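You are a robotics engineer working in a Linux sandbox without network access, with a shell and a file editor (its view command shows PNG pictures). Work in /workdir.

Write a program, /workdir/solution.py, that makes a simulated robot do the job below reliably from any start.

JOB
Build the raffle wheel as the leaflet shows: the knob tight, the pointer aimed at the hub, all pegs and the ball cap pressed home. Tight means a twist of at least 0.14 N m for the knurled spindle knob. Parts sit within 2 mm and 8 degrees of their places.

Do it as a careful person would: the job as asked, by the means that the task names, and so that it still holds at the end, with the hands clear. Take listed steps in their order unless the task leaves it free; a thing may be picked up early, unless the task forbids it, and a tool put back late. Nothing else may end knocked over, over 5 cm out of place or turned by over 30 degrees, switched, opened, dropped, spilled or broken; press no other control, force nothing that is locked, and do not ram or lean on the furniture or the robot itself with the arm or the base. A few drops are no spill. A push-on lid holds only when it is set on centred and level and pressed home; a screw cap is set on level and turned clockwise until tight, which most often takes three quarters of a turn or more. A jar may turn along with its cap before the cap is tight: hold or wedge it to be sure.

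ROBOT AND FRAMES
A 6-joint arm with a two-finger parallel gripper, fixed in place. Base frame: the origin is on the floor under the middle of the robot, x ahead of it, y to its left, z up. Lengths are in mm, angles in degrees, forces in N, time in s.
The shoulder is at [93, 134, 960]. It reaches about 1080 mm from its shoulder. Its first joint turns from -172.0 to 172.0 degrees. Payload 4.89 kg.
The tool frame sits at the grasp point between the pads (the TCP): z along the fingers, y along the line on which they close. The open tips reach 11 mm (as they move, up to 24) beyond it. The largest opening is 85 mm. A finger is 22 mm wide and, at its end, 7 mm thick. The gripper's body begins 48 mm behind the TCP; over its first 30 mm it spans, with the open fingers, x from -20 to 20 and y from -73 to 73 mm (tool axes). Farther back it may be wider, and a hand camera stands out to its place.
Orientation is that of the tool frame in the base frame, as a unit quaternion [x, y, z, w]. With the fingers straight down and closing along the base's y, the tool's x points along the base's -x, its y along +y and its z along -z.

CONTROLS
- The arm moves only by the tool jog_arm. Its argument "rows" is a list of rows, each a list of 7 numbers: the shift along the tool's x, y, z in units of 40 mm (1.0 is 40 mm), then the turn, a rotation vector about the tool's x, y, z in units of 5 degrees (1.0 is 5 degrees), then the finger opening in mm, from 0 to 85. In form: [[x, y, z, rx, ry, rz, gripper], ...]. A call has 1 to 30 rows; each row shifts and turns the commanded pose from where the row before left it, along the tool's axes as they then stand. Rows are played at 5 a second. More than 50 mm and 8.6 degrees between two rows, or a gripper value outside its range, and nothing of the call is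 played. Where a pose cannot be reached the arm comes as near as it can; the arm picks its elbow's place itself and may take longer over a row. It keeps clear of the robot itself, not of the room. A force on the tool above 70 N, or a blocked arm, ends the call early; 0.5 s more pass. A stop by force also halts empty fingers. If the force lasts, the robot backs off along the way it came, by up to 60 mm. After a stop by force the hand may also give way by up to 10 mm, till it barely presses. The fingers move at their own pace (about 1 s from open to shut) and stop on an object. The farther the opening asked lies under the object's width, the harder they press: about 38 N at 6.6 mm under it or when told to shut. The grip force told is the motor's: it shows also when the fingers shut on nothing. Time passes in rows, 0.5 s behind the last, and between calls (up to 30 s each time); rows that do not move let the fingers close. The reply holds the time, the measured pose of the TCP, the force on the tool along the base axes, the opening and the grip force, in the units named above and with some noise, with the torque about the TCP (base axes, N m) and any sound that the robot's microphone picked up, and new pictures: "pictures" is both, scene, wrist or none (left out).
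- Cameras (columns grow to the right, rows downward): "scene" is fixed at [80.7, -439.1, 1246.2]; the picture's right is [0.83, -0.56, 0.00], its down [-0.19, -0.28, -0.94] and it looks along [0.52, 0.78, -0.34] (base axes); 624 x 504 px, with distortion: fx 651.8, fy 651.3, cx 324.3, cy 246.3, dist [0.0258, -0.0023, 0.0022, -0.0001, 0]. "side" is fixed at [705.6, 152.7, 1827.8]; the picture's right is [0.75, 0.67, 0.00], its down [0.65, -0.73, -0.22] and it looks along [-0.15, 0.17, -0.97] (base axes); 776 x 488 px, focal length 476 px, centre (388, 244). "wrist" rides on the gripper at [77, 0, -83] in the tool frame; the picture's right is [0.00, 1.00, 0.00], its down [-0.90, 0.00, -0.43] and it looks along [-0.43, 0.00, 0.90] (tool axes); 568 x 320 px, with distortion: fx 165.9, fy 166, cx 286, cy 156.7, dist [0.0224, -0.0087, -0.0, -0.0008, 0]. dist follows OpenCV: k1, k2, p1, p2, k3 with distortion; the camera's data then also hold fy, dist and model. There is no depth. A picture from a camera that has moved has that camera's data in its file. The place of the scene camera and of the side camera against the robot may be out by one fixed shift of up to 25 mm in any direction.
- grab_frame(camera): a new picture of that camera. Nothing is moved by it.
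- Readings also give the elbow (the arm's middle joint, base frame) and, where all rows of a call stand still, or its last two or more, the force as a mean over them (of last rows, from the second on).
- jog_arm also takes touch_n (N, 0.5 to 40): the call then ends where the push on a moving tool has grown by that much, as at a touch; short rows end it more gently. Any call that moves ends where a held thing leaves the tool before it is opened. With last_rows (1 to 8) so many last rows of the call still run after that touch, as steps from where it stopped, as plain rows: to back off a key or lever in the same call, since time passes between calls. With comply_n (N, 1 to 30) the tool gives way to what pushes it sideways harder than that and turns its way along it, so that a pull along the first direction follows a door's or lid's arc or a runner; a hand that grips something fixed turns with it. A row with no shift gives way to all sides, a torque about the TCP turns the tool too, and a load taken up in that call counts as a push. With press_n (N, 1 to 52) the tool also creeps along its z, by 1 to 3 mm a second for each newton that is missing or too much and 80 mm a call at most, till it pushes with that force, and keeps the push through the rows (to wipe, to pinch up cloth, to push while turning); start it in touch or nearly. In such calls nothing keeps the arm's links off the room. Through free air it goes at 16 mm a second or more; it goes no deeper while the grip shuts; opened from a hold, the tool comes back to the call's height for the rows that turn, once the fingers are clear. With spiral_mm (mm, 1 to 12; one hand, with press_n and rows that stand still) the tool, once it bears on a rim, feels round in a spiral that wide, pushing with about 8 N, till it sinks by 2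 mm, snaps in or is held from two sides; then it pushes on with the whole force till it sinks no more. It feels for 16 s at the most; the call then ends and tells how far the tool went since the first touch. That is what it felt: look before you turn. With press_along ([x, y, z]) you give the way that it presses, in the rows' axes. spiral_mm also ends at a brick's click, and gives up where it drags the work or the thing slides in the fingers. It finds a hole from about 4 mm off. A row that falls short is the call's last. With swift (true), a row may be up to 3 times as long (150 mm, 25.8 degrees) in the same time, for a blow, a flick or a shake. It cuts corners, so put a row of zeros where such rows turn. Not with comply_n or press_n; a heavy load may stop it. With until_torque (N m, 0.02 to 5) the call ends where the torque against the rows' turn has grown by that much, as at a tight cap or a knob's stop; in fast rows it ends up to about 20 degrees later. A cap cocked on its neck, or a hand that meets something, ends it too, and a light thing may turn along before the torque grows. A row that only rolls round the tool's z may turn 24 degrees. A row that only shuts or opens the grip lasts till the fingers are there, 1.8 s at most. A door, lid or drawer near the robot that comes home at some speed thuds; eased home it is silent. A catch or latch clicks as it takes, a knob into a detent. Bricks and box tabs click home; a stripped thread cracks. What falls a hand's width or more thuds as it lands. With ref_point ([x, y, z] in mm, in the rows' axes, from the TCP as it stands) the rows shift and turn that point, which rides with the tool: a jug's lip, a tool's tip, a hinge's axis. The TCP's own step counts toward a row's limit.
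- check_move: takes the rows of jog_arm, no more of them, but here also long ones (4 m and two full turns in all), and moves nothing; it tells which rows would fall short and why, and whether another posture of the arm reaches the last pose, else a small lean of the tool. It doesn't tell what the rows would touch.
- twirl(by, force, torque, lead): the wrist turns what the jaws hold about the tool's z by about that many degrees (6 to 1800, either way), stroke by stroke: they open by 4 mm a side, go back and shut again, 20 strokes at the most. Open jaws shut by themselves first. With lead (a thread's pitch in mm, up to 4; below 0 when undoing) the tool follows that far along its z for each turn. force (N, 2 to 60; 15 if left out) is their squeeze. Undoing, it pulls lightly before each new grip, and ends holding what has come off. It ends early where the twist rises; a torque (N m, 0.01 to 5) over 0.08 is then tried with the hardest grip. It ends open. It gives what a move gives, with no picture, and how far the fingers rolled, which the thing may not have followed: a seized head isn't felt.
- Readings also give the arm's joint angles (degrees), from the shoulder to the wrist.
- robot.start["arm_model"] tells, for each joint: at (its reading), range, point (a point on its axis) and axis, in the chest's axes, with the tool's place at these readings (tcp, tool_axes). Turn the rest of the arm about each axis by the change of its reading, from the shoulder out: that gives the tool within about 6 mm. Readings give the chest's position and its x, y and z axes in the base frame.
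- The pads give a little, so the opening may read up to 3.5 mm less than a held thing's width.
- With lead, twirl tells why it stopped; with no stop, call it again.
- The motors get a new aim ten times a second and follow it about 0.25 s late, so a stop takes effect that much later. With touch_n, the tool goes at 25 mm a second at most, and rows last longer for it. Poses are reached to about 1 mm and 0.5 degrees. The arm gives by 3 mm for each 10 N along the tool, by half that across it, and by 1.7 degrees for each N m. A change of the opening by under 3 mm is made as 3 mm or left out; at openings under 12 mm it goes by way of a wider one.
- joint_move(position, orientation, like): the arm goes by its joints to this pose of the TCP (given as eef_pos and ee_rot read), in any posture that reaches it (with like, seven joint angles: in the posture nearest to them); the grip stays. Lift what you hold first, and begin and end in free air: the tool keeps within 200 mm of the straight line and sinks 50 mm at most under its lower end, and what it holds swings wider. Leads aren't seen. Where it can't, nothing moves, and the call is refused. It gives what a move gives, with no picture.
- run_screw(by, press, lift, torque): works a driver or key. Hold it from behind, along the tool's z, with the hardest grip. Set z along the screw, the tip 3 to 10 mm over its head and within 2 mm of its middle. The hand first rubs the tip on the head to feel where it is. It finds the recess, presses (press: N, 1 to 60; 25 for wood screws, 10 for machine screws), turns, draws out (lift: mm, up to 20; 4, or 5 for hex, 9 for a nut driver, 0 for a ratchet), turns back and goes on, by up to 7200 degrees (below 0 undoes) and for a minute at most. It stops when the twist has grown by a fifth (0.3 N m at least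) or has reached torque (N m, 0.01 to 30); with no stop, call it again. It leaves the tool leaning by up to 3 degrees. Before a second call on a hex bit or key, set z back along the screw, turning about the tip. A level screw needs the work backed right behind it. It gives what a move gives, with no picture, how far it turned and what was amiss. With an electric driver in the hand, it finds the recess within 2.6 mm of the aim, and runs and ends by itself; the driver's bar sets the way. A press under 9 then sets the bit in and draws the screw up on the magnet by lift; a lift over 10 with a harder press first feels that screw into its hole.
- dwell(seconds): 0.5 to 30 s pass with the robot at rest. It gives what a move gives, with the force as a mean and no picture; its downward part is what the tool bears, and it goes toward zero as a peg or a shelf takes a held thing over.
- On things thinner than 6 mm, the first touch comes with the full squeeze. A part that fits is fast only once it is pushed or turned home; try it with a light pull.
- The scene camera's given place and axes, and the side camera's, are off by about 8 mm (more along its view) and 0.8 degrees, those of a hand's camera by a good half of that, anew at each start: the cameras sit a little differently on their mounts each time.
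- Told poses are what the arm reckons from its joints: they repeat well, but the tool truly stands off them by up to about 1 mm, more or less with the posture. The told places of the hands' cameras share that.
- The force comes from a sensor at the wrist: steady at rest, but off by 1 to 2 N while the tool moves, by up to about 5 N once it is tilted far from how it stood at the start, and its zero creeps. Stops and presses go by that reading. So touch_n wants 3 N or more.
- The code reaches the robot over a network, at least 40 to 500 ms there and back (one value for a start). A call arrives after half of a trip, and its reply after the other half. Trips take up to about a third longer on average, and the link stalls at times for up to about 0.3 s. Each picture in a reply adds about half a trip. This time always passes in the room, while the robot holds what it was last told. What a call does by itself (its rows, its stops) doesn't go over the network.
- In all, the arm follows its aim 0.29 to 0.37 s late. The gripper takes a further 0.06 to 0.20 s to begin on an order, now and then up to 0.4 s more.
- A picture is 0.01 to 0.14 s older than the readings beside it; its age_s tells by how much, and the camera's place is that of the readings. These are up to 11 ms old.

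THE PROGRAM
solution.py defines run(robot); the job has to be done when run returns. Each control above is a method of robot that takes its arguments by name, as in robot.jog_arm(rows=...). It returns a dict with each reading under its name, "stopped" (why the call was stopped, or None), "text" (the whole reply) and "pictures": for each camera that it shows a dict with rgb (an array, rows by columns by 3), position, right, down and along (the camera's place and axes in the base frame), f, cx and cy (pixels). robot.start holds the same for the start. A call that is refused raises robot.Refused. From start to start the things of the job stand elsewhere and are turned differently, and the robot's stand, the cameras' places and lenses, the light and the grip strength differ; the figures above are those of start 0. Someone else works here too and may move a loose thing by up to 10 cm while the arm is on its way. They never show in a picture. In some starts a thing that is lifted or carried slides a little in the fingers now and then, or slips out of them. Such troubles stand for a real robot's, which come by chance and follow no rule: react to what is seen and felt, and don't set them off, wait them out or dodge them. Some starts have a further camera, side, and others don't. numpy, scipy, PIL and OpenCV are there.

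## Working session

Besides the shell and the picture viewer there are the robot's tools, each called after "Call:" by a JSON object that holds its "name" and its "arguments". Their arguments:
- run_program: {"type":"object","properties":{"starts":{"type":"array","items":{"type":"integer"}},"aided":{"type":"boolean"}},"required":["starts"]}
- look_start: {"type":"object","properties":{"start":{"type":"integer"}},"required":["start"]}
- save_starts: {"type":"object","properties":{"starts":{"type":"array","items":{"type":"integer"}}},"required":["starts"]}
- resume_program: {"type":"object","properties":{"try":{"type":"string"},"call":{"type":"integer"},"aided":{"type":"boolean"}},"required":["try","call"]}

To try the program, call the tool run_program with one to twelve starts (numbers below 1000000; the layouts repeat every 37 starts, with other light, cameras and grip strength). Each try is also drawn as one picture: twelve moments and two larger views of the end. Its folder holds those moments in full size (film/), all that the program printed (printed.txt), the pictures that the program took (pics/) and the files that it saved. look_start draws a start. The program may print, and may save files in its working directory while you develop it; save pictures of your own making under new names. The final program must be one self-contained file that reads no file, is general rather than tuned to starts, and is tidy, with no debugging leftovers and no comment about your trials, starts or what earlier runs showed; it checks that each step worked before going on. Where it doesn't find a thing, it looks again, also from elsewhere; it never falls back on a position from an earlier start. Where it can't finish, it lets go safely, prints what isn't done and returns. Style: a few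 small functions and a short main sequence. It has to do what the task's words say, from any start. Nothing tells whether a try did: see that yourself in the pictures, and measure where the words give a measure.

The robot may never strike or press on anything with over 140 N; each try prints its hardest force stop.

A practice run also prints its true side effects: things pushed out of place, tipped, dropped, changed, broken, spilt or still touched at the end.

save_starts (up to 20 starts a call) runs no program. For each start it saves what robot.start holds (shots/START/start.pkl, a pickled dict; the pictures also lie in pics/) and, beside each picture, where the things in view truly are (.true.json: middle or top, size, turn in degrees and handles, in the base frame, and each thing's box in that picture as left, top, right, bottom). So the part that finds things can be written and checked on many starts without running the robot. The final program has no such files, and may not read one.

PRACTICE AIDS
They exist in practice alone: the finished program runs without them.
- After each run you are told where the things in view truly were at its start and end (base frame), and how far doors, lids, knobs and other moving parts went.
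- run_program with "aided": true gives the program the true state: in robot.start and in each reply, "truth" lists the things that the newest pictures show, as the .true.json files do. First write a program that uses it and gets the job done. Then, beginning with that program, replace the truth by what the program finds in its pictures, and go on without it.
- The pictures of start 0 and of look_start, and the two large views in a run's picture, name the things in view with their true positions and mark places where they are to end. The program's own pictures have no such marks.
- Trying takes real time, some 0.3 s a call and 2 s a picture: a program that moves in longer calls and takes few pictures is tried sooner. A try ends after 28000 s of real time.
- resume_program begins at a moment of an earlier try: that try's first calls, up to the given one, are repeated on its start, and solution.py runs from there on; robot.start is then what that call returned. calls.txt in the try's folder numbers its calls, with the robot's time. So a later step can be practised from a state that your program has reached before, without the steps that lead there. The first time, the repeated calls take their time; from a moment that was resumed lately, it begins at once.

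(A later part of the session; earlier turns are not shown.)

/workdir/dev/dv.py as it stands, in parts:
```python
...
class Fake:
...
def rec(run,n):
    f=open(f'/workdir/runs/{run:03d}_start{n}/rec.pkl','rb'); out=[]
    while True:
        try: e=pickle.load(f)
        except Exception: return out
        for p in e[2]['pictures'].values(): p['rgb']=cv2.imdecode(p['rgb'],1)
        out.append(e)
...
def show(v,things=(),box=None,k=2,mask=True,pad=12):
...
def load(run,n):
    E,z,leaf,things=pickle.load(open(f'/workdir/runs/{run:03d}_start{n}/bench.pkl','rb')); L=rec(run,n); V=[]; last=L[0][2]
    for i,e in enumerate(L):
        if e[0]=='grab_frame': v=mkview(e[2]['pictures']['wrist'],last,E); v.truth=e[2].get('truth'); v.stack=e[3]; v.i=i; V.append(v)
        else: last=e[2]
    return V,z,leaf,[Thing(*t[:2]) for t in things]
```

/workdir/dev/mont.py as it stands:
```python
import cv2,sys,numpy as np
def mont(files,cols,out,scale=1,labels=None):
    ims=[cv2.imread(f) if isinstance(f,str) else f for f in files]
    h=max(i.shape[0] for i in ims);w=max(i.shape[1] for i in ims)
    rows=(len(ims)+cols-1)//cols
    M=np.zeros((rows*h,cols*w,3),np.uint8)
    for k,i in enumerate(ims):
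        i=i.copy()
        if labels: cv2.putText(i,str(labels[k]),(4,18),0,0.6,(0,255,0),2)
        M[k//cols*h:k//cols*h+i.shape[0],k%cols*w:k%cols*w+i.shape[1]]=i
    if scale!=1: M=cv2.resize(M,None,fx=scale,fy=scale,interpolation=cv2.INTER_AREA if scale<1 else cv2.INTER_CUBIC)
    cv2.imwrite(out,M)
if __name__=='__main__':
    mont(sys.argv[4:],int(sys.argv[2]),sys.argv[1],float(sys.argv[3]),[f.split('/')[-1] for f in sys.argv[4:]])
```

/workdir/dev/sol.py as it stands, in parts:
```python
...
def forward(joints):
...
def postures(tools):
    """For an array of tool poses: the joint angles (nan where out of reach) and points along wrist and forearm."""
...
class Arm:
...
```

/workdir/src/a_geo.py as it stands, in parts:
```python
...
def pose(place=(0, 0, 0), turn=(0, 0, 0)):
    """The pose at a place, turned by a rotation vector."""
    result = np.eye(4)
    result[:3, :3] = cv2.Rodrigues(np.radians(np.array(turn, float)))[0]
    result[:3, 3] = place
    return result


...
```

```bash
cd /workdir && cat > /tmp/q.py <<'EOF'
import sys; sys.path.insert(0,'dev')
from dv import *
L=rec(13,101); s=L[0][2]; print({k:s[k] for k in ('eef_pos','ee_rot','joint angles','chest position','chest axes','elbow')}); print(s['arm_model']); print(s['pictures']['scene']['position'],s['pictures']['scene']['along'])
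print(Arm(Fake(s)).pose, forward(Arm(Fake(s)).joints), postures(Arm(Fake(s)).pose[None])[0])
L=rec(13,105)
for i,e in enumerate(L[:14]):
    if e[0]!='grab_frame': print(i,e[0],e[3][-4:],len(e[1].get('rows',[])),e[2]['eef_pos'],e[2]['joint angles'], e[2]['text'][:260] if 'reach' in e[2]['text'] else '')
EOF
python /tmp/q.py
```

```text
{'eef_pos': [343.2, 261.0, 1019.5], 'ee_rot': [0.0, 1.0, 0.0, -0.001], 'joint angles': [22.3, -15.8, 0.0, 121.7, 105.9, 90.0, 22.3], 'chest position': [0.1, -0.1, 960.0], 'chest axes': [[1.0, 0.0, 0.0], [0.0, 1.0, 0.0], [0.0, 0.0, 1.0]], 'elbow': [-50.1, -37.0, 1369.1]}
{'at': [22.3, -15.78, 0.0, 121.69, 105.85, 89.98, 22.33], 'range': [[-170.0, 170.0], [-95.0, 112.0], [0.0, 0.0], [2.0, 164.0], [-66.0, 273.0], [-170.0, 170.0], [-175.0, 175.0]], 'point': [[60.0, 0.0, 0.0], [7.6, 127.7, 0.0], [7.6, 127.7, 0.0], [-49.6, -37.4, 409.0], [299.2, 105.7, 301.5], [251.0, 223.2, 301.5], [343.4, 261.1, 201.4]], 'axis': [[0.0, 0.0, 1.0], [-0.3795, 0.9252, 0.0], [0.0, 0.0, 0.0], [-0.3795, 0.9252, 0.0], [0.3795, -0.9252, 0.0], [-0.9252, -0.3795, 0.001], [-0.001, -0.0001, -1.0]], 'slides': [False, False, False, False, False, False, False], 'tcp': [343.2, 261.1, 59.4], 'tool_axes': [[-1.0, 0.0004, 0.001], [0.0004, 1.0, -0.0001], [-0.001, -0.0001, -1.0]]}
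[-586.1  590.4 1132.1] [ 0.95 -0.08 -0.31]
[[  -1.    -0.    -0.   343.2]
 [   0.     1.     0.   261. ]
 [   0.     0.    -1.  1019.5]
 [   0.     0.     0.     1. ]] [[  -1.     -0.     -0.    343.42]
 [   0.      1.     -0.    261.07]
 [   0.     -0.     -1.   1019.45]
 [   0.      0.      0.      1.  ]] [[nan nan nan nan nan nan]]
0 start ['_run_module_as_main', '_run_code', '<module>', 'run'] 0 [313.3, 371.7, 1099.2] [38.4, -8.2, 0.0, 103.9, 95.7, 90.0, 38.4] 
1 jog_arm ['overview', 'travel', 'follow', 'play'] 22 [81.6, 519.7, 1059.5] [78.3, 3.4, 0.0, 100.1, 105.2, 101.9, -99.6] 
3 jog_arm ['overview', 'travel', 'follow', 'play'] 5 [-97.9, 494.8, 1060.0] [98.5, 3.1, 0.0, 100.4, 105.6, 102.3, -99.2] 
5 jog_arm ['overview', 'travel', 'follow', 'play'] 9 [258.4, 482.1, 1057.7] [58.1, 3.6, 0.0, 100.1, 105.3, 101.4, -99.9] 
7 jog_arm ['overview', 'travel', 'follow', 'play'] 7 [-16.0, 474.2, 1059.1] [89.1, -2.1, 0.0, 105.8, 105.6, 102.1, -99.8] 
9 jog_arm ['overview', 'travel', 'follow', 'play'] 3 [99.4, 479.1, 1059.5] [75.0, -2.3, 0.0, 105.8, 105.7, 101.5, -100.7] 
11 jog_arm ['overview', 'travel', 'follow', 'play'] 3 [210.0, 455.7, 1060.1] [61.5, -2.7, 0.0, 106.2, 106.2, 101.5, -100.5] 
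13 jog_arm ['overview', 'travel', 'follow', 'play'] 3 [313.1, 407.5, 1061.2] [48.2, -2.3, 0.0, 105.6, 105.3, 102.2, -100.2] 
```

```bash
cd /workdir && cat > /tmp/q.py <<'EOF'
import sys; sys.path.insert(0,'dev')
from dv import *
L=rec(13,105)
for i,e in enumerate(L):
    if e[0]!='grab_frame' and 13<i<38: print(i,e[3][-5:-2],len(e[1].get('rows',[])),e[2]['eef_pos'],e[2]['joint angles'], e[2]['text'][:360] if 'reach' in e[2]['text'] else '')
L=rec(13,100)
for i in range(255,261):
    e=L[i]; print(i,len(e[1].get('rows',[])),{k:v for k,v in e[1].items() if k!='rows'},e[2]['text'][:420].replace('\n',' | '))
print(L[254][2]['truth'])
EOF
python /tmp/q.py
```

```text
15 ['sweep', 'overview', 'travel'] 3 [402.6, 335.7, 1060.2] [34.1, -2.5, 0.0, 105.9, 105.6, 101.5, -100.5] 
17 ['sweep', 'overview', 'travel'] 3 [471.6, 245.9, 1060.3] [20.7, -2.4, 0.0, 105.9, 105.6, 101.9, -100.0] 
19 ['sweep', 'overview', 'travel'] 3 [518.8, 142.0, 1060.2] [7.0, -2.4, 0.0, 105.9, 105.8, 101.7, -100.6] 
21 ['sweep', 'overview', 'travel'] 3 [539.0, 29.2, 1060.5] [-6.6, -2.3, 0.0, 105.7, 105.3, 101.9, -100.2] 
23 ['calibrate', 'views_round', 'travel'] 25 [-75.6, 381.5, 893.5] [88.9, 1.3, 0.0, 125.6, 116.8, 87.9, -166.1] 
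25 ['calibrate', 'views_round', 'travel'] 9 [-126.2, 294.0, 834.0] [125.3, 21.7, 0.0, 155.3, 201.8, 128.9, -126.0] time_s: 44.8
eef_pos: [-126.2, 294.0, 834.0]
ee_rot: [0.79, 0.479, 0.326, -0.2]
force: [-1.8, -0.2, -1.3]
ft_torque: [0.13, -0.26, -0.14]
width: 85.0
gripper_force: 0.0
joint angles: [125.3, 21.7, 0.0, 155.3, 201.8, 128.9, -126.0]
elbow: [-36.9, 123.9, 1355.1]
out of reach, approached as far as the arm can: row 8 (row 8: the arm would meet the robot's body; 
26 ['run', 'free_hand', 'let_go'] 1 [-126.3, 294.2, 833.9] [125.3, 21.7, 0.0, 155.2, 201.7, 128.9, -126.1] 
27 ['free_hand', 'let_go', 'shift'] 4 [-126.3, 294.1, 865.6] [125.3, 11.7, 0.0, 154.7, 191.2, 128.8, -126.1] time_s: 48.0
eef_pos: [-126.3, 294.1, 865.6]
ee_rot: [0.79, 0.479, 0.326, -0.2]
force: [-1.9, -0.5, -2.0]
ft_torque: [0.21, -0.31, -0.14]
width: 85.0
gripper_force: 0.1
joint angles: [125.3, 11.7, 0.0, 154.7, 191.2, 128.8, -126.1]
elbow: [4.9, 66.2, 1376.0]
out of reach, approached as far as the arm can: row 4 (row 4: the arm would meet the robot's body; sho
28 ['<genexpr>', 'overview', 'travel'] 9 [-104.9, 327.2, 895.0] [117.6, 1.1, 0.0, 149.0, 170.7, 125.1, -123.0] time_s: 49.5
eef_pos: [-104.9, 327.2, 895.0]
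ee_rot: [0.838, 0.426, 0.304, -0.156]
force: [-1.6, -0.8, -1.1]
ft_torque: [0.17, -0.29, -0.07]
width: 85.0
gripper_force: 0.1
joint angles: [117.6, 1.1, 0.0, 149.0, 170.7, 125.1, -123.0]
elbow: [50.0, 4.0, 1385.0]
out of reach, approached as far as the arm can: row 2 (row 2: the arm would meet the robot's body; s
29 ['run', 'free_hand', 'let_go'] 1 [-105.0, 327.2, 895.0] [117.6, 1.1, 0.0, 149.0, 170.8, 125.2, -123.0] 
30 ['free_hand', 'let_go', 'shift'] 4 [-105.0, 327.2, 895.0] [117.6, 1.1, 0.0, 149.0, 170.8, 125.2, -123.0] time_s: 52.2
eef_pos: [-105.0, 327.2, 895.0]
ee_rot: [0.837, 0.426, 0.305, -0.156]
force: [-1.5, -0.7, -1.1]
ft_torque: [0.16, -0.27, -0.06]
width: 85.0
gripper_force: 0.1
joint angles: [117.6, 1.1, 0.0, 149.0, 170.8, 125.2, -123.0]
elbow: [50.0, 4.0, 1385.0]
out of reach, approached as far as the arm can: row 1 (row 1: the arm would meet the robot's body; s
31 ['<genexpr>', 'overview', 'travel'] 7 [-104.9, 328.8, 895.9] [117.6, 1.1, 0.0, 148.7, 170.1, 125.3, -122.4] time_s: 53.5
eef_pos: [-104.9, 328.8, 895.9]
ee_rot: [0.839, 0.423, 0.306, -0.155]
force: [-1.9, -0.2, -1.0]
ft_torque: [0.12, -0.3, -0.13]
width: 85.0
gripper_force: 0.0
joint angles: [117.6, 1.1, 0.0, 148.7, 170.1, 125.3, -122.4]
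elbow: [50.0, 4.0, 1385.0]
out of reach, approached as far as the arm can: row 1 (row 1: the arm would meet the robot's body; sh
32 ['run', 'free_hand', 'let_go'] 1 [-104.8, 328.8, 895.9] [117.6, 1.1, 0.0, 148.7, 170.1, 125.3, -122.4] 
33 ['free_hand', 'let_go', 'shift'] 4 [-104.8, 328.8, 895.9] [117.6, 1.1, 0.0, 148.7, 170.1, 125.3, -122.4] time_s: 56.0
eef_pos: [-104.8, 328.8, 895.9]
ee_rot: [0.839, 0.422, 0.306, -0.155]
force: [-2.0, -0.3, -0.9]
ft_torque: [0.1, -0.29, -0.13]
width: 85.0
gripper_force: 0.0
joint angles: [117.6, 1.1, 0.0, 148.7, 170.1, 125.3, -122.4]
elbow: [50.0, 4.0, 1385.0]
out of reach, approached as far as the arm can: row 1 (row 1: the arm would meet the robot's body; sh
34 ['<genexpr>', 'overview', 'travel'] 6 [-103.9, 329.4, 896.9] [117.4, 0.8, 0.0, 148.7, 169.9, 125.3, -122.7] time_s: 57.3
eef_pos: [-103.9, 329.4, 896.9]
ee_rot: [0.839, 0.422, 0.306, -0.155]
force: [-2.1, -0.2, -1.4]
ft_torque: [0.12, -0.35, -0.14]
width: 85.0
gripper_force: 0.1
joint angles: [117.4, 0.8, 0.0, 148.7, 169.9, 125.3, -122.7]
elbow: [51.1, 2.0, 1385.0]
out of reach, approached as far as the arm can: row 1 (row 1: the arm would meet the robot's body; s
35 ['run', 'free_hand', 'let_go'] 1 [-103.9, 329.4, 896.9] [117.4, 0.8, 0.0, 148.7, 169.9, 125.3, -122.7] 
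36 ['free_hand', 'let_go', 'shift'] 4 [-103.9, 329.4, 896.9] [117.4, 0.8, 0.0, 148.7, 169.9, 125.3, -122.7] time_s: 59.8
eef_pos: [-103.9, 329.4, 896.9]
ee_rot: [0.839, 0.422, 0.306, -0.155]
force: [-2.2, -0.4, -1.3]
ft_torque: [0.13, -0.37, -0.15]
width: 85.0
gripper_force: 0.0
joint angles: [117.4, 0.8, 0.0, 148.7, 169.9, 125.3, -122.7]
elbow: [51.1, 2.0, 1385.0]
out of reach, approached as far as the arm can: row 1 (row 1: the arm would meet the robot's body; s
37 ['<genexpr>', 'overview', 'travel'] 6 [-103.9, 329.4, 896.9] [117.4, 0.8, 0.0, 148.7, 169.9, 125.3, -122.7] time_s: 61.1
eef_pos: [-103.9, 329.4, 896.9]
ee_rot: [0.839, 0.422, 0.306, -0.155]
force: [-2.0, -0.4, -1.2]
ft_torque: [0.14, -0.35, -0.13]
width: 85.0
gripper_force: 0.1
joint angles: [117.4, 0.8, 0.0, 148.7, 169.9, 125.3, -122.7]
elbow: [51.1, 2.0, 1385.0]
out of reach, approached as far as the arm can: row 1 (row 1: the arm would meet the robot's body; s
255 1 {} time_s: 618.5 | eef_pos: [327.1, 408.1, 830.1] | ee_rot: [0.4, 0.767, 0.23, -0.447] | force: [0.7, -1.4, 0.5] | ft_torque: [-0.01, 0.02, -0.05] | width: 11.6 | gripper_force: 41.0 | joint angles: [14.2, 23.2, 0.0, 129.1, 120.2, 35.8, 52.5] | elbow: [220.8, 48.0, 1349.9] | joints allow a turn about the tool's z of: [120.0, -220.0] | chest position: [0.1, 0.0, 959.9] | chest axes: [[1.0, 0.0, 0.0], [0.0, 1.0, 0.0], [0.0, 0.0, 1.0]]
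256 22 {'touch_n': 18} time_s: 621.6 | eef_pos: [327.9, 407.8, 819.8] | ee_rot: [0.4, 0.767, 0.229, -0.447] | force: [0.3, -1.4, 0.7] | ft_torque: [0.05, 0.02, -0.12] | width: 11.6 | gripper_force: 40.5 | joint angles: [14.1, 24.9, 0.0, 129.2, 121.8, 35.8, 52.5] | elbow: [232.0, 50.9, 1346.1] | joints allow a turn about the tool's z of: [120.0, -220.0] | chest position: [0.1, 0.0, 959.9] | chest axes: [[1.0, 0.0, 0.0], [0.0, 1.0, 0.0], [0.0, 0.0, 1.0]] | stopped 
257 15 {'touch_n': 38} time_s: 625.2 | eef_pos: [327.5, 407.9, 811.7] | ee_rot: [0.398, 0.763, 0.234, -0.453] | force: [-0.4, -1.6, 3.9] | ft_torque: [0.08, 0.06, -0.07] | width: 11.6 | gripper_force: 41.2 | joint angles: [13.9, 26.5, 0.0, 129.1, 122.1, 35.2, 51.1] | elbow: [243.1, 52.2, 1340.1] | joints allow a turn about the tool's z of: [120.0, -220.0] | chest position: [0.0, -0.1, 959.9] | chest axes: [[1.0, 0.0, 0.0001], [0.0, 1.0, 0.0001], [-0.0001, -0.00
258 3 {} time_s: 626.7 | eef_pos: [326.2, 410.6, 814.6] | ee_rot: [0.407, 0.769, 0.224, -0.438] | force: [0.4, -1.6, 0.7] | ft_torque: [0.07, 0.03, -0.12] | width: 11.6 | gripper_force: 40.6 | joint angles: [14.8, 25.3, 0.0, 129.7, 125.2, 36.4, 55.3] | elbow: [234.1, 52.9, 1343.9] | joints allow a turn about the tool's z of: [120.0, -230.0] | chest position: [0.1, 0.0, 959.9] | chest axes: [[1.0, 0.0, 0.0], [0.0, 1.0, 0.0], [0.0, 0.0, 1.0]]
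259 12 {'touch_n': 18} time_s: 629.0 | eef_pos: [326.1, 410.5, 812.3] | ee_rot: [0.404, 0.766, 0.228, -0.444] | force: [-0.3, -1.5, 3.0] | ft_torque: [0.11, 0.08, -0.07] | width: 11.6 | gripper_force: 40.8 | joint angles: [14.6, 26.0, 0.0, 129.6, 124.5, 35.8, 54.0] | elbow: [237.9, 53.9, 1341.9] | joints allow a turn about the tool's z of: [120.0, -230.0] | chest position: [0.1, 0.0, 959.9] | chest axes: [[1.0, 0.0, 0.0001], [0.0, 1.0, 0.0], [-0.0001, 0.0, 1.0]
260 10 {'touch_n': 38} time_s: 631.6 | eef_pos: [326.8, 409.5, 811.6] | ee_rot: [0.398, 0.763, 0.233, -0.453] | force: [-0.9, -1.3, 8.4] | ft_torque: [0.2, 0.07, -0.09] | width: 11.6 | gripper_force: 41.0 | joint angles: [14.2, 26.6, 0.0, 129.1, 122.6, 35.1, 51.7] | elbow: [243.0, 52.9, 1340.0] | joints allow a turn about the tool's z of: [120.0, -220.0] | chest position: [0.0, -0.1, 959.9] | chest axes: [[1.0, 0.0, 0.0001], [0.0, 1.0, 0.0001], [-0.0001, -0.000
[{'name': 'raffle wheel base', 'centre': [381.0, 458.0, 790.0], 'size': [310.0, 250.0, 80.0], 'yaw': -175.0, 'tilt': 0, 'foot_top_z': [750.0, 830.0]}, {'name': 'brass thrust collar', 'centre': [406.0, 460.0, 776.0], 'size': [32.0, 32.0, 10.0], 'yaw': 169.0, 'tilt': 0, 'foot_top_z': [771.0, 781.0]}, {'name': 'number wheel', 'centre': [406.0, 460.0, 797.0], 'size': [220.0, 220.0, 32.0], 'yaw': -145.0, 'tilt': 0, 'foot_top_z': [781.0, 813.0]}, {'name': 'blue fibre washer', 'centre': [406.0, 460.0, 815.0], 'size': [30.0, 30.0, 5.0], 'yaw': -5.0, 'tilt': 0, 'foot_top_z': [813.0, 818.0]}, {'name': 'green pillar', 'centre': [741.0, 482.0, 765.0], 'size': [26.0, 26.0, 30.0], 'yaw': 179.0, 'tilt': 0, 'foot_top_z': [750.0, 780.0]}, {'name': 'brass pointer', 'centre': [698.0, 419.0, 755.0], 'size': [49.0, 26.0, 10.0], 'yaw': -20.0, 'tilt': 0, 'foot_top_z': [750.0, 760.0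]}, {'name': 'knurled spindle knob', 'centre': [405.0, 460.0, 829.0], 'size': [30.0, 30.0, 20.0], 'yaw': -65.0, 'tilt': 0, 'foot_top_z': [819.0, 839.0]}, {'name': 'wheel peg', 'centre': [588.0, 522.0, 756.0], 'size': [12.0, 12.0, 33.0], 'yaw': -134.0, 'tilt': 90, 'foot_top_z': [748.0, 763.0]}, {'name': 'wheel peg', 'centre': [667.0, 559.0, 772.0], 'size': [12.0, 12.0, 33.0], 'yaw': 0.0, 'tilt': 0, 'foot_top_z': [756.0, 789.0]}, {'name': 'wheel peg', 'centre': [713.0, 559.0, 772.0], 'size': [12.0, 12.0, 33.0], 'yaw': 0.0, 'tilt': 0, 'foot_top_z': [756.0, 789.0]}, {'name': 'wheel peg', 'centre': [315.0, 425.0, 818.0], 'size': [12.0, 12.0, 33.0], 'yaw': -67.0, 'tilt': 1, 'foot_top_z': [802.0, 835.0]}, {'name': 'wheel peg', 'centre': [452.0, 635.0, 756.0], 'size': [12.0, 12.0, 33.0], 'yaw': -71.0, 'tilt': 90, 'foot_top_z': [750.0, 762.0]}, {'name': 'wheel peg', 'centre': [667.0, 605.0, 772.0], 'size': [12.0, 12.0, 33.0], 'yaw': 0.0, 'tilt': 0, 'foot_top_z': [756.0, 789.0]}, {'name': 'wheel peg', 'centre': [713.0, 605.0, 772.0], 'size': [12.0, 12.0, 33.0], 'yaw': 0.0, 'tilt': 0, 'foot_top_z': [756.0, 789.0]}, {'name': 'wheel peg', 'centre': [827.0, 635.0, 756.0], 'size': [12.0, 12.0, 33.0], 'yaw': 155.0, 'tilt': 90, 'foot_top_z': [750.0, 762.0]}, {'name': 'wheel peg', 'centre': [621.0, 651.0, 772.0], 'size': [12.0, 12.0, 33.0], 'yaw': 0.0, 'tilt': 0, 'foot_top_z': [756.0, 789.0]}]
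```

View /workdir/runs/013_start105/film.png

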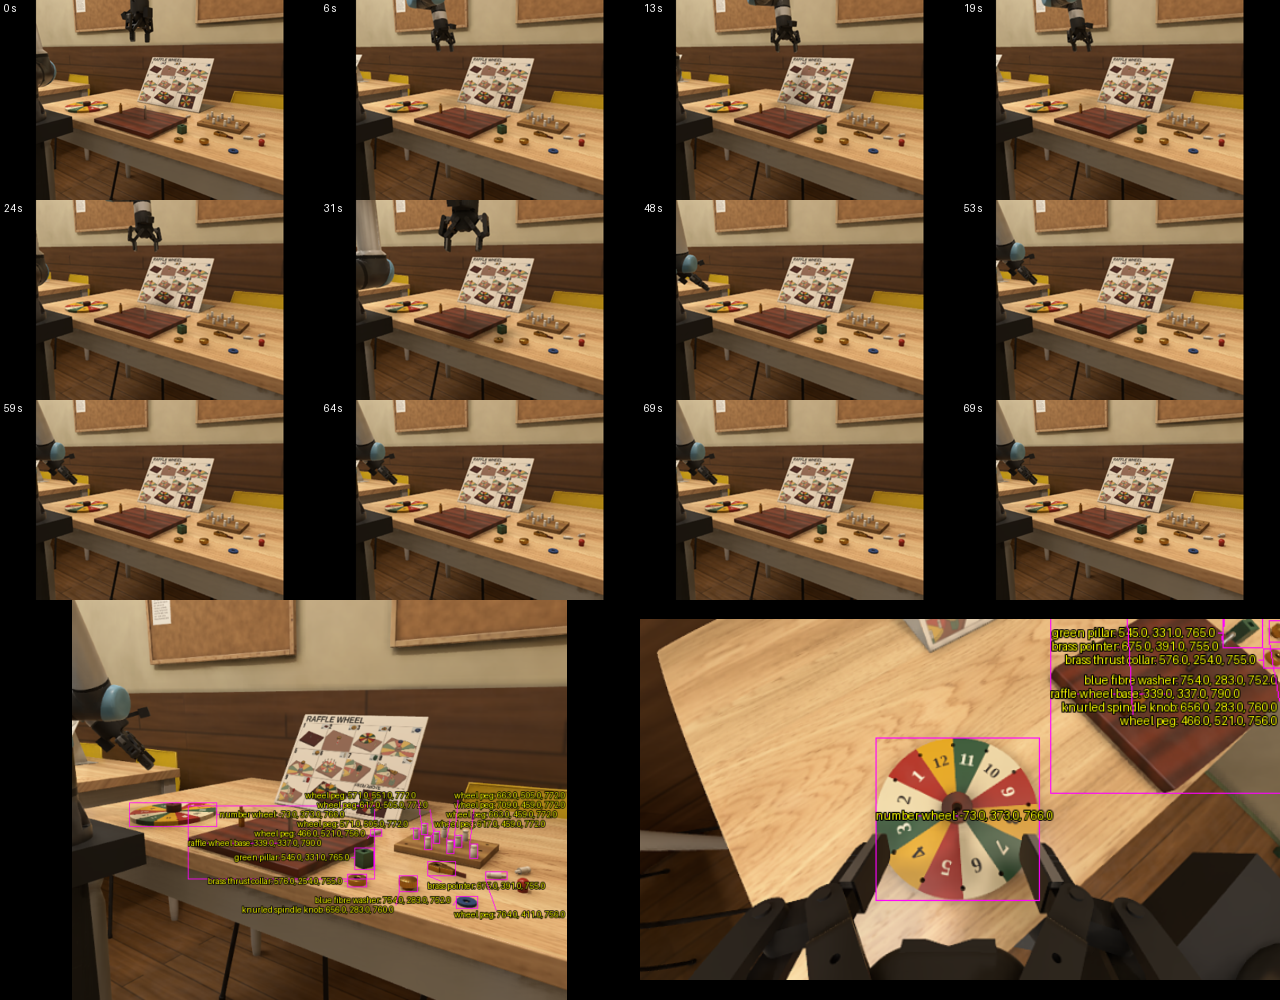

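```bash
cd /workdir && cat > /tmp/q.py <<'EOF'
import sys; sys.path.insert(0,'dev')
from dv import *
import re
seen=[]
for d in sorted(glob.glob('runs/01[123]_*/rec.pkl')):
    run,n=d.split('/')[1].split('_start')
    f=open(d,'rb'); last=None
    while True:
        try: e=pickle.load(f)
        except Exception: break
        t=e[2].get('text','')
        if 'out of reach' in t:
            q=np.delete(e[2]['joint angles'],2)
            if last is None or abs(q-last).max()>3:
                J=sol.JOINT_RANGE; sol.JOINT_RANGE=np.array([[-999]*6,[999]*6]); L=postures(forward(q)[None])[1][0]; sol.JOINT_RANGE=J
                print(run,n,q,L[[1,2,4]].round().astype(int).tolist(),re.search(r'\(row.*',t).group(0)[:150])
            last=q
EOF
python /tmp/q.py
```

```text
011 11 [ 33.4 -23.1 122.3 101.2 107.1 -96.9] [[250, 293, 1311], [170, 233, 1288], [244, 121, 1288]] (row 17: the arm would meet the robot's body; short by 16.0 mm and 5.0 degrees)
011 12 [  70.9  -15.6  119.9  111.1  111.4 -107.9] [[45, 389, 1303], [20, 295, 1273], [147, 251, 1273]] (row 23: the arm would meet the robot's body; short by 10.0 mm and 5.0 degrees)
011 12 [  67.9  -16.3  120.9  112.6  111.5 -111.7] [[63, 383, 1301], [34, 291, 1269], [158, 241, 1269]] (row 1: the arm would meet the robot's body; short by 22.0 mm and 1.0 degrees)
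011 18 [ 35.5 -20.9 117.4  94.7 104.6 -83.3] [[255, 310, 1329], [176, 247, 1313], [254, 138, 1313]] (row 16: the arm would meet the robot's body; short by 25.0 mm and 8.0 degrees)
011 20 [ 39.7 -18.9 115.7  92.9 102.9 -72.6] [[243, 332, 1328], [168, 264, 1316], [254, 161, 1316]] (row 15: the arm would meet the robot's body; short by 22.0 mm and 8.0 degrees)
011 20 [  46.5  -16.9  119.2  106.8  110.3 -103.5] [[204, 356, 1310], [141, 280, 1283], [239, 188, 1283]] (row 6: the arm would meet the robot's body; short by 6.0 mm and 6.0 degrees)
011 24 [  81.9  -12.1  117.3  111.9  111.9 -107. ] [[-26, 402, 1303], [-32, 305, 1273], [101, 286, 1273]] (row 25: the arm would meet the robot's body; short by 10.0 mm and 8.0 degrees)
011 30 [ 82.2 -11.8 115.7 106.6 111.1 -98. ] [[-27, 408, 1305], [-33, 309, 1282], [100, 291, 1282]] (row 23: the arm would meet the robot's body; short by 9.0 mm and 6.0 degrees)
011 36 [ 80.4 -12.5 116.3 106.8 110.9 -98.3] [[-15, 406, 1305], [-24, 307, 1281], [108, 285, 1281]] (row 23: the arm would meet the robot's body; short by 14.0 mm and 8.0 degrees)
011 8 [ 46.8 -17.  116.7  96.  104.5 -76.5] [[207, 360, 1313], [142, 283, 1300], [239, 191, 1300]] (row 16: the arm would meet the robot's body; short by 9.0 mm and 4.0 degrees)
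012 39 [  32.6  -24.3  136.7  111.3   88.  -117.9] [[231, 267, 1216], [146, 214, 1198], [218, 101, 1198]] (row 12: the arm would meet the robot's body; short by 35.0 mm and 5.0 degrees)
012 45 [  29.5  -31.5  149.8  132.6  118.3 -118.2] [[177, 231, 1178], [101, 177, 1137], [167, 61, 1137]] (row 8: the arm would meet the robot's body; short by 18.0 mm and 3.0 degrees)
012 61 [  36.1  -20.9  137.9  128.3   99.3 -140.7] [[215, 283, 1218], [141, 225, 1179], [220, 116, 1179]] (row 10: the arm would meet the robot's body; short by 6.0 mm and 1.0 degrees)
012 68 [  27.3  -38.   145.2  109.2   90.7 -153. ] [[187, 217, 1202], [99, 171, 1179], [160, 52, 1179]] (row 20: the arm would meet the robot's body; short by 22.0 mm and 4.0 degrees)
013 105 [ 125.3   21.7  155.3  201.8  128.9 -126. ] [[-211, 129, 1019], [-152, 68, 963], [-43, 145, 963]] (row 8: the arm would meet the robot's body; short by 6.0 mm and 3.0 degrees)
013 105 [ 125.3   11.7  154.7  191.2  128.8 -126.1] [[-211, 130, 1051], [-152, 68, 995], [-43, 146, 995]] (row 4: the arm would meet the robot's body; short by 6.0 mm and 0.0 degrees)
013 105 [ 117.6    1.1  149.   170.7  125.1 -123. ] [[-204, 191, 1096], [-153, 118, 1045], [-34, 180, 1045]] (row 2: the arm would meet the robot's body; short by 24.0 mm and 5.0 degrees)
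```

```bash
cd /workdir && grep -v -E "try (1.4|2.8)|press (18|38) -[4-9]" runs/013_start100/dbg.txt | sed -n '112,$p' | grep -E "peg \[|in hand|refresh wheel|try 0 0|SETB|press.* -?[0-3]\.|snap" | cut -c1-110 | head -60; cat > /tmp/q.py <<'EOF'
import sys; sys.path.insert(0,'dev')
from dv import *
L=rec(13,100)
for i,e in enumerate(L):
    if e[2].get('heard'): print(i,e[2]['heard'],e[3][-4:])
print(L[256][2]['text'][400:]); print(L[257][2]['text'][400:]); print(L[257][2].keys())
EOF
python /tmp/q.py
```

```text
[337 783] peg [588.75 521.68 756.24] True cost 113.97
[346 819]   in hand 0.54 [-0.13 -0.04 -0.  ] [-0.05  0.    0.  ]
[348 824]   in hand 0.53 [-0.37  0.13 -0.23] [-0.05 -0.    0.  ]
[348 824]   refresh wheel 0.92 [ 1.39 -0.44  0.1 ] [-0.04 -0.13 -0.1 ]
[350 826]   in hand 0.52 [-0.18 -0.15 -0.14] [-0.02 -0.    0.  ]
[350 826]   refresh wheel 0.79 [0.4  0.31 0.14] [-0.08  0.21 -0.31]
[352 831]    press 18 5.16  [0.0, -1.3, 0.9]
[352 831]    try 0 0 False [0.5  0.15 5.16] [0.0, -1.3, 0.9]
[354 835]    press 18 4.76  [0.4, -1.1, 2.4]
[358 844] peg [671.89 466.68 756.24] True cost 119.97
[367 858]   in hand 0.56 [-0.11  0.14 -0.02] [0.01 0.02 0.  ]
[369 864]   in hand 0.59 [-0.35 -0.27 -0.14] [0.01 0.02 0.  ]
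[369 864]   refresh wheel 0.95 [-2.4  -0.83  0.21] [-0.01 -0.15 -0.24]
[371 867]   in hand 0.45 [-0.38 -0.05 -0.21] [-0.  0. -0.]
[371 867]   refresh wheel 0.97 [ 0.26  0.26 -0.07] [-0.06 -0.04  0.02]
[373 872]    press 18 1.09  [0.1, -1.7, 1.0]
[374 876]    try 0 0 True [ 2.24 -0.49 -7.19] [0.4, -1.4, 4.2]
[376 880] peg [827.16 635.89 756.24] True cost inf
[389 934] peg [452.61 634.4  756.24] True cost 110.76
[399 953]   in hand 0.53 [-0.17  0.43 -0.07] [ 0.04 -0.   -0.  ]
[401 958]   in hand 0.51 [ 0.25 -0.28  0.13] [0.04 0.   0.  ]
[401 958]   refresh wheel 0.92 [ 0.09 -0.01 -0.24] [0.17 0.1  1.74]
[403 961]   in hand 0.46 [-0.2   0.57 -0.15] [-0.02 -0.   -0.  ]
[403 961]   refresh wheel 0.75 [ 0.28 -0.08 -0.2 ] [ 0.09  0.1  -0.13]
[405 965]    press 18 5.13  [0.2, -1.4, 1.2]
[405 965]    try 0 0 False [ 0.89 -0.24  5.13] [0.2, -1.4, 1.2]
[407 969]    press 18 4.53  [0.6, -2.2, 2.7]
[409 974]    press 18 -1.26  [1.8, -2.7, 2.2]
[440 1044] SETBACK the peg did not go home
[483 1112] peg [452.85 635.4  756.24] True cost inf
[496 1164] peg [679.94 348.92 756.24] True cost 99.57
[505 1178]   in hand 0.52 [-0.39  0.04 -0.24] [ 0.06 -0.01 -0.  ]
[507 1183]   in hand 0.48 [0.58 0.45 0.38] [ 0.    0.01 -0.  ]
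[507 1183]   refresh wheel 0.93 [0.26 0.46 0.08] [-0.08 -0.05  0.21]
[509 1185]   in hand 0.54 [0.36 0.22 0.33] [ 0.02  0.01 -0.  ]
[509 1185]   refresh wheel 0.81 [ 0.12  0.39 -0.26] [-0.08 -0.04  0.29]
[511 1190]    press 18 4.97  [-1.5, 0.5, 4.1]
[511 1190]    try 0 0 False [ 0.09 -0.4   4.97] [-1.5, 0.5, 4.1]
[513 1194]    press 18 5.97  [-1.5, 1.4, 4.0]
[515 1200]    press 18 -3.82 snap [-1.3, 0.8, 2.1]
[517 1203] peg [452.29 634.32 756.24] True cost 98.15
[526 1216]   in hand 0.5 [-0.37 -0.13 -0.22] [0.01 0.01 0.  ]
[528 1221]   in hand 0.76 [ 0.29 -0.35  0.25] [ 0.02  0.02 -0.  ]
[528 1221]   refresh wheel 0.93 [ 0.11 -1.94  0.4 ] [-0.02  0.11 -0.77]
[530 1223]   in hand 0.77 [-0.07 -0.16  0.04] [-0.    0.01 -0.  ]
[530 1223]   refresh wheel 0.94 [-0.12  0.15 -0.13] [ 0.06 -0.1  -0.05]
[532 1228]    press 18 2.25  [-1.8, -0.7, 1.7]
[533 1232]    try 0 0 False [ 1.3   0.11 -6.54] [-1.5, -0.4, 6.7]
[569 1314] SETBACK the peg did not go home
[612 1390] peg [444.72 638.19 756.24] True cost 95.22
[621 1426]   in hand 0.65 [-0.15  0.49 -0.07] [ 0.01  0.01 -0.  ]
[623 1432]   in hand 0.75 [ 0.15 -1.07  0.16] [-0.    0.02  0.  ]
[623 1432]   refresh wheel 0.93 [ 0.47 -0.25  0.11] [-0.    0.04 -0.06]
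[625 1435]   in hand 0.72 [-0.22 -0.02 -0.02] [-0.    0.02 -0.  ]
[625 1435]   refresh wheel 0.97 [ 0.29 -0.07  0.11] [ 0.05 -0.06 -0.08]
[627 1440]    press 18 2.02  [-1.9, -0.1, 1.2]
[628 1444]    try 0 0 False [ 0.89  0.18 -5.97] [-1.8, 0.5, 5.9]
[664 1526] SETBACK the peg did not go home
[709 1605] peg [436.05 641.24 756.24] True cost 96.59
[718 1638]   in hand 0.55 [0.2  0.08 0.2 ] [-0.07  0.01  0.  ]
356 snap ['snaps_in', 'lower', 'follow', 'play']
374 snap ['snaps_in', 'lower', 'follow', 'play']
515 snap ['snaps_in', 'lower', 'follow', 'play']
 0.0, 1.0]]
stopped in row 12: the force on the tool changed by as much as was asked; the commanded pose now lies on the row's line, as far along as the tool got
01], [-0.0001, -0.0001, 1.0]]
stopped in row 14: the force on the tool changed by as much as was asked; the commanded pose now lies on the row's line, as far along as the tool got
dict_keys(['stopped', 'text', 'time_s', 'eef_pos', 'ee_rot', 'force', 'ft_torque', 'width', 'gripper_force', 'joint angles', 'elbow', "joints allow a turn about the tool's z of", 'chest position', 'chest axes', 'stopped in row 14', 'truth', 'pictures'])
```

```bash
cd /workdir && for n in 102 103 104; do echo == $n; grep -E "cal|cost|grip|try|SETB|refresh base" runs/013_start$n/dbg.txt | cut -c1-110 | awk '/no washer/{exit} {print}' | head -42; done
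```

```text
== 102
[34 44] cal [ 3.31  1.66  1.29  0.27  0.12 -0.13  0.05 -0.04 -0.02  0.08] 749.78 [0.94, 0.93, 0.98, 0.92, 0.92
[74 100] collar [ 991.77 -158.5   754.77] False cost 19.54
[81 128]   grip 31.8 [0.6, -0.2, 0.7] [ 0.13 -0.24  0.67]
[85 134]   refresh base 0.56 [-0.11 -1.07 -0.  ] [-0.   -0.    0.19]
[89 140]    try 0 0 False [-0.14  0.65 45.46] [0.0, 0.3, -0.4]
[91 143]    try 0.7 0 False [ 0.18  0.36 46.36] [0.4, 0.7, 0.6]
[93 149]    try 0.7 180 True [-0.38  0.73 -0.47] [-0.2, -0.4, 3.6]
[95 152] wheel [367.25 420.13 765.78] False cost 13.69
[102 162]   grip 38.8 [-0.7, 0.1, 1.3] [ 0.01 -0.02 -0.02]
[106 168]   refresh base 0.72 [0.32 1.2  0.  ] [ 0.    0.   -0.67]
[110 174]    try 0 0 False [ 0.12  0.01 36.99] [0.7, 0.0, -2.5]
[112 177]    try 0.7 0 False [-0.58 -0.13 35.99] [-0.6, -0.6, -3.3]
[114 180]    try 0.7 180 False [ 0.72 -0.66 37.19] [0.5, 0.1, -2.8]
[116 183]    try 0.7 60 False [-0.3  -0.43 37.29] [0.2, -0.4, -1.6]
[118 186]    try 0.7 240 False [ 0.24  0.14 36.19] [1.4, -0.9, -3.1]
[120 189]    try 0.7 120 False [ 0.8   0.11 37.59] [-0.4, -2.7, -1.1]
[122 194]    try 0.7 300 True [-0.28  0.3   1.17] [-0.8, 0.7, 3.7]
[124 197] washer [689.34 -67.04 752.27] False cost 9.05
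[131 207]   grip 0.0 [0.3, -1.0, 1.5] [ 0.57 -0.11  3.62]
[131 207] SETBACK the washer was not gripped
[171 260] washer [703.45 -57.02 752.27] False cost 11.33
[178 292]   grip 29.7 [0.1, -0.3, 0.3] [-0.1   0.29 -0.49]
[182 298]   refresh base 0.82 [ 2.13  0.61 -0.  ] [ 0.   -0.    0.09]
[186 304]    try 0 0 False [-1.01  0.15  3.78] [-0.2, -0.3, -1.6]
[188 306]    try 0.7 0 False [-0.34 -0.24  3.68] [-0.1, 0.9, -1.1]
[190 309]    try 0.7 180 False [ 0.02 -3.45  5.49] [-1.8, -7.7, 1.0]
[190 309] SETBACK the washer slipped out
== 103
[34 53] cal [ 2.69  3.36 -2.9  -0.25 -0.34  0.13 -0.01  0.05 -0.1   0.03] 749.96 [0.98, 0.93, 0.97, 0.96, 0.91
[73 111] collar [885.6  308.2  754.96] False cost 22.46
[80 140]   grip 31.2 [0.7, -0.6, 1.0] [ 0.36 -0.05 -0.53]
[84 147]   refresh base 0.68 [ 1.06 -0.93 -0.  ] [-0.   -0.    0.21]
[88 154]    try 0 0 False [-0.55 -0.03 28.31] [0.7, 0.1, 0.1]
[90 158]    try 0.7 0 False [-0.45 -0.33 18.81] [-0.1, -0.8, 0.7]
[92 162]    try 0.7 180 False [0.04 0.36 9.42] [1.3, 0.0, -0.2]
[94 166]    try 0.7 60 True [-0.18 -0.71 -0.37] [0.2, -0.5, 3.0]
[96 169] wheel [147.42 363.28 765.96] False cost 22.1
[103 182]   grip 40.0 [-1.1, 0.4, -0.8] [ 0.09  0.44 -0.36]
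[107 189]   refresh base 0.67 [ 0.59  0.45 -0.  ] [-0.   -0.   -1.24]
[111 198]    try 0 0 True [-0.32 -0.    1.11] [-2.6, -1.6, 3.5]
[113 202] washer [947.25 512.49 752.46] False cost 77.91
[120 215]   grip 30.0 [1.5, -1.2, 1.6] [-0.42  0.79  0.12]
[124 221]   refresh base 0.63 [-2.47 -0.68 -0.  ] [ 0.   -0.    1.31]
[128 228]    try 0 0 False [1.04 0.31 3.09] [-0.1, -0.7, 2.5]
[128 228] SETBACK the washer slipped out
== 104
[34 61] cal [-1.2   5.35  2.3  -0.07  0.   -0.09 -0.1   0.07  0.06 -0.  ] 750.21 [0.88, 0.87, 0.91, 0.84, 0.88
[74 138] collar [830.21 395.52 755.21] False cost 12.99
[81 168]   grip 32.0 [0.0, 0.4, 0.2] [-0.48  0.35  0.37]
[85 176]   refresh base 0.59 [ 1.11 -0.9  -0.  ] [-0.   -0.    0.29]
[89 183]    try 0 0 False [-0.29 -0.15 56.42] [-0.6, 0.3, -0.5]
[91 186]    try 0.7 0 False [-0.09 -0.   56.92] [-1.2, -0.4, 0.4]
[93 191]    try 0.7 180 False [ 0.32 -0.39 46.03] [-0.5, 0.7, -0.3]
[95 194]    try 0.7 60 False [-0.38 -0.14 45.63] [-0.9, 0.3, -0.1]
[97 198]    try 0.7 240 False [-0.39  0.56 45.73] [-0.6, 0.6, 0.6]
[99 202]    try 0.7 120 False [ 0.12 -0.19 45.13] [-1.0, 0.4, 0.5]
[101 205]    try 0.7 300 False [-0.89  0.4  45.73] [-4.3, 2.0, -0.6]
[103 209]    try 1.4 0 False [-1.09 -0.25 44.63] [-3.8, 1.0, -1.6]
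[105 212]    try 1.4 180 False [ 1.92  0.56 45.83] [-2.4, 3.2, -1.0]
[107 216]    try 1.4 60 False [ 0.03 -1.04 40.63] [0.0, 0.8, 0.2]
[109 220]    try 1.4 240 False [ 0.71  1.06 46.13] [-0.5, 1.2, -0.1]
[111 224]    try 1.4 120 False [ 0.84 -0.03 40.03] [0.1, -0.1, 0.7]
[113 228]    try 1.4 300 False [-1.1   0.95 39.93] [-1.7, 3.5, -0.6]
[113 228] SETBACK the collar did not go home
[156 308] collar [830.61 397.19 755.21] False cost 15.39
[163 344]   grip 32.0 [-1.1, 0.1, 0.8] [-0.21  0.2   0.35]
[167 351]   refresh base 0.69 [ 0.95 -0.73  0.  ] [-0.    0.   -0.13]
[171 360]    try 0 0 False [-0.78  1.03 38.56] [-1.2, 0.8, 0.1]
[173 364]    try 0.7 0 False [ 0.11 -0.06 37.96] [-3.5, 3.0, -1.0]
[175 367]    try 0.7 180 False [-0.57  0.83 39.06] [-2.4, 3.7, -0.5]
[177 371]    try 0.7 60 False [ 1.   -0.19 39.95] [-2.9, 2.7, -0.2]
[179 374]    try 0.7 240 False [-0.36 -1.04 40.45] [-1.6, 0.4, -0.1]
[181 381]    try 0.7 120 True [0.33 0.33 1.09] [-1.6, 0.8, 3.3]
[183 385] wheel [-21.37 547.59 766.21] False cost 9.16
[190 399]   grip 38.3 [-1.1, -0.4, 0.4] [ 0.42 -0.09 -0.43]
[194 405]   refresh base 0.81 [-0.04 -1.67 -0.  ] [-0.  -0.   0.2]
[198 416]    try 0 0 False [-0.56  0.68 13.73] [-3.0, 2.1, -3.1]
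[200 421]    try 0.7 0 True [0.33 0.   1.34] [-0.9, 1.2, -2.0]
[202 425] washer [558.24 470.79 752.71] False cost 7.6
[209 438]   grip 29.5 [-1.3, 0.2, 1.1] [ 0.67 -0.62  0.4 ]
[213 444]   refresh base 0.75 [ 1.1  -0.31  0.  ] [0.   0.   0.03]
[217 452]    try 0 0 False [ 0.29 -0.11 14.19] [-1.1, 0.2, 1.3]
[217 452] SETBACK the washer slipped out
```

```bash
cd /workdir
cat > /tmp/q.py <<'EOF'
import sys; sys.path.insert(0,'dev')
from dv import *
L=rec(13,100)
for rng in (range(254,262),range(350,358),range(371,376),range(530,535)):
  for i in rng:
    e=L[i]; P=[t for t in e[2]['truth'] if t['name']=='wheel peg']; T=Arm(Fake(e[2])).pose if 'eef_pos' in e[2] else T
    p=min(P,key=lambda t:norm(np.array(t['centre'])-T[:3,3])); w=[t for t in e[2]['truth'] if t['name']=='number wheel'][0]
    print(i,e[0][:4],T[:3,3],e[2].get('force'),e[2].get('heard'),p['centre'],p['foot_top_z'],p['tilt'],w['centre'],w['yaw'],w['tilt'],w['foot_top_z'])
ims=[]
for n in (100,102,103,104):
    V,z,_,_=load(13,n); k=0
    for v in V:
        if 'build_in' in v.stack and 'vantage' not in v.stack and k<6:
            k+=1; ims.append(show(v,[],box=[186,60,386,260],k=1.6,mask=False))
mont(ims,6,'/tmp/a.png',1)
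EOF
python /tmp/q.py
```

```text
Traceback (most recent call last):
  File "/tmp/q.py", line 6, in <module>
    e=L[i]; P=[t for t in e[2]['truth'] if t['name']=='wheel peg']; T=Arm(Fake(e[2])).pose if 'eef_pos' in e[2] else T
                                                                                                                     ^
NameError: name 'T' is not defined
```

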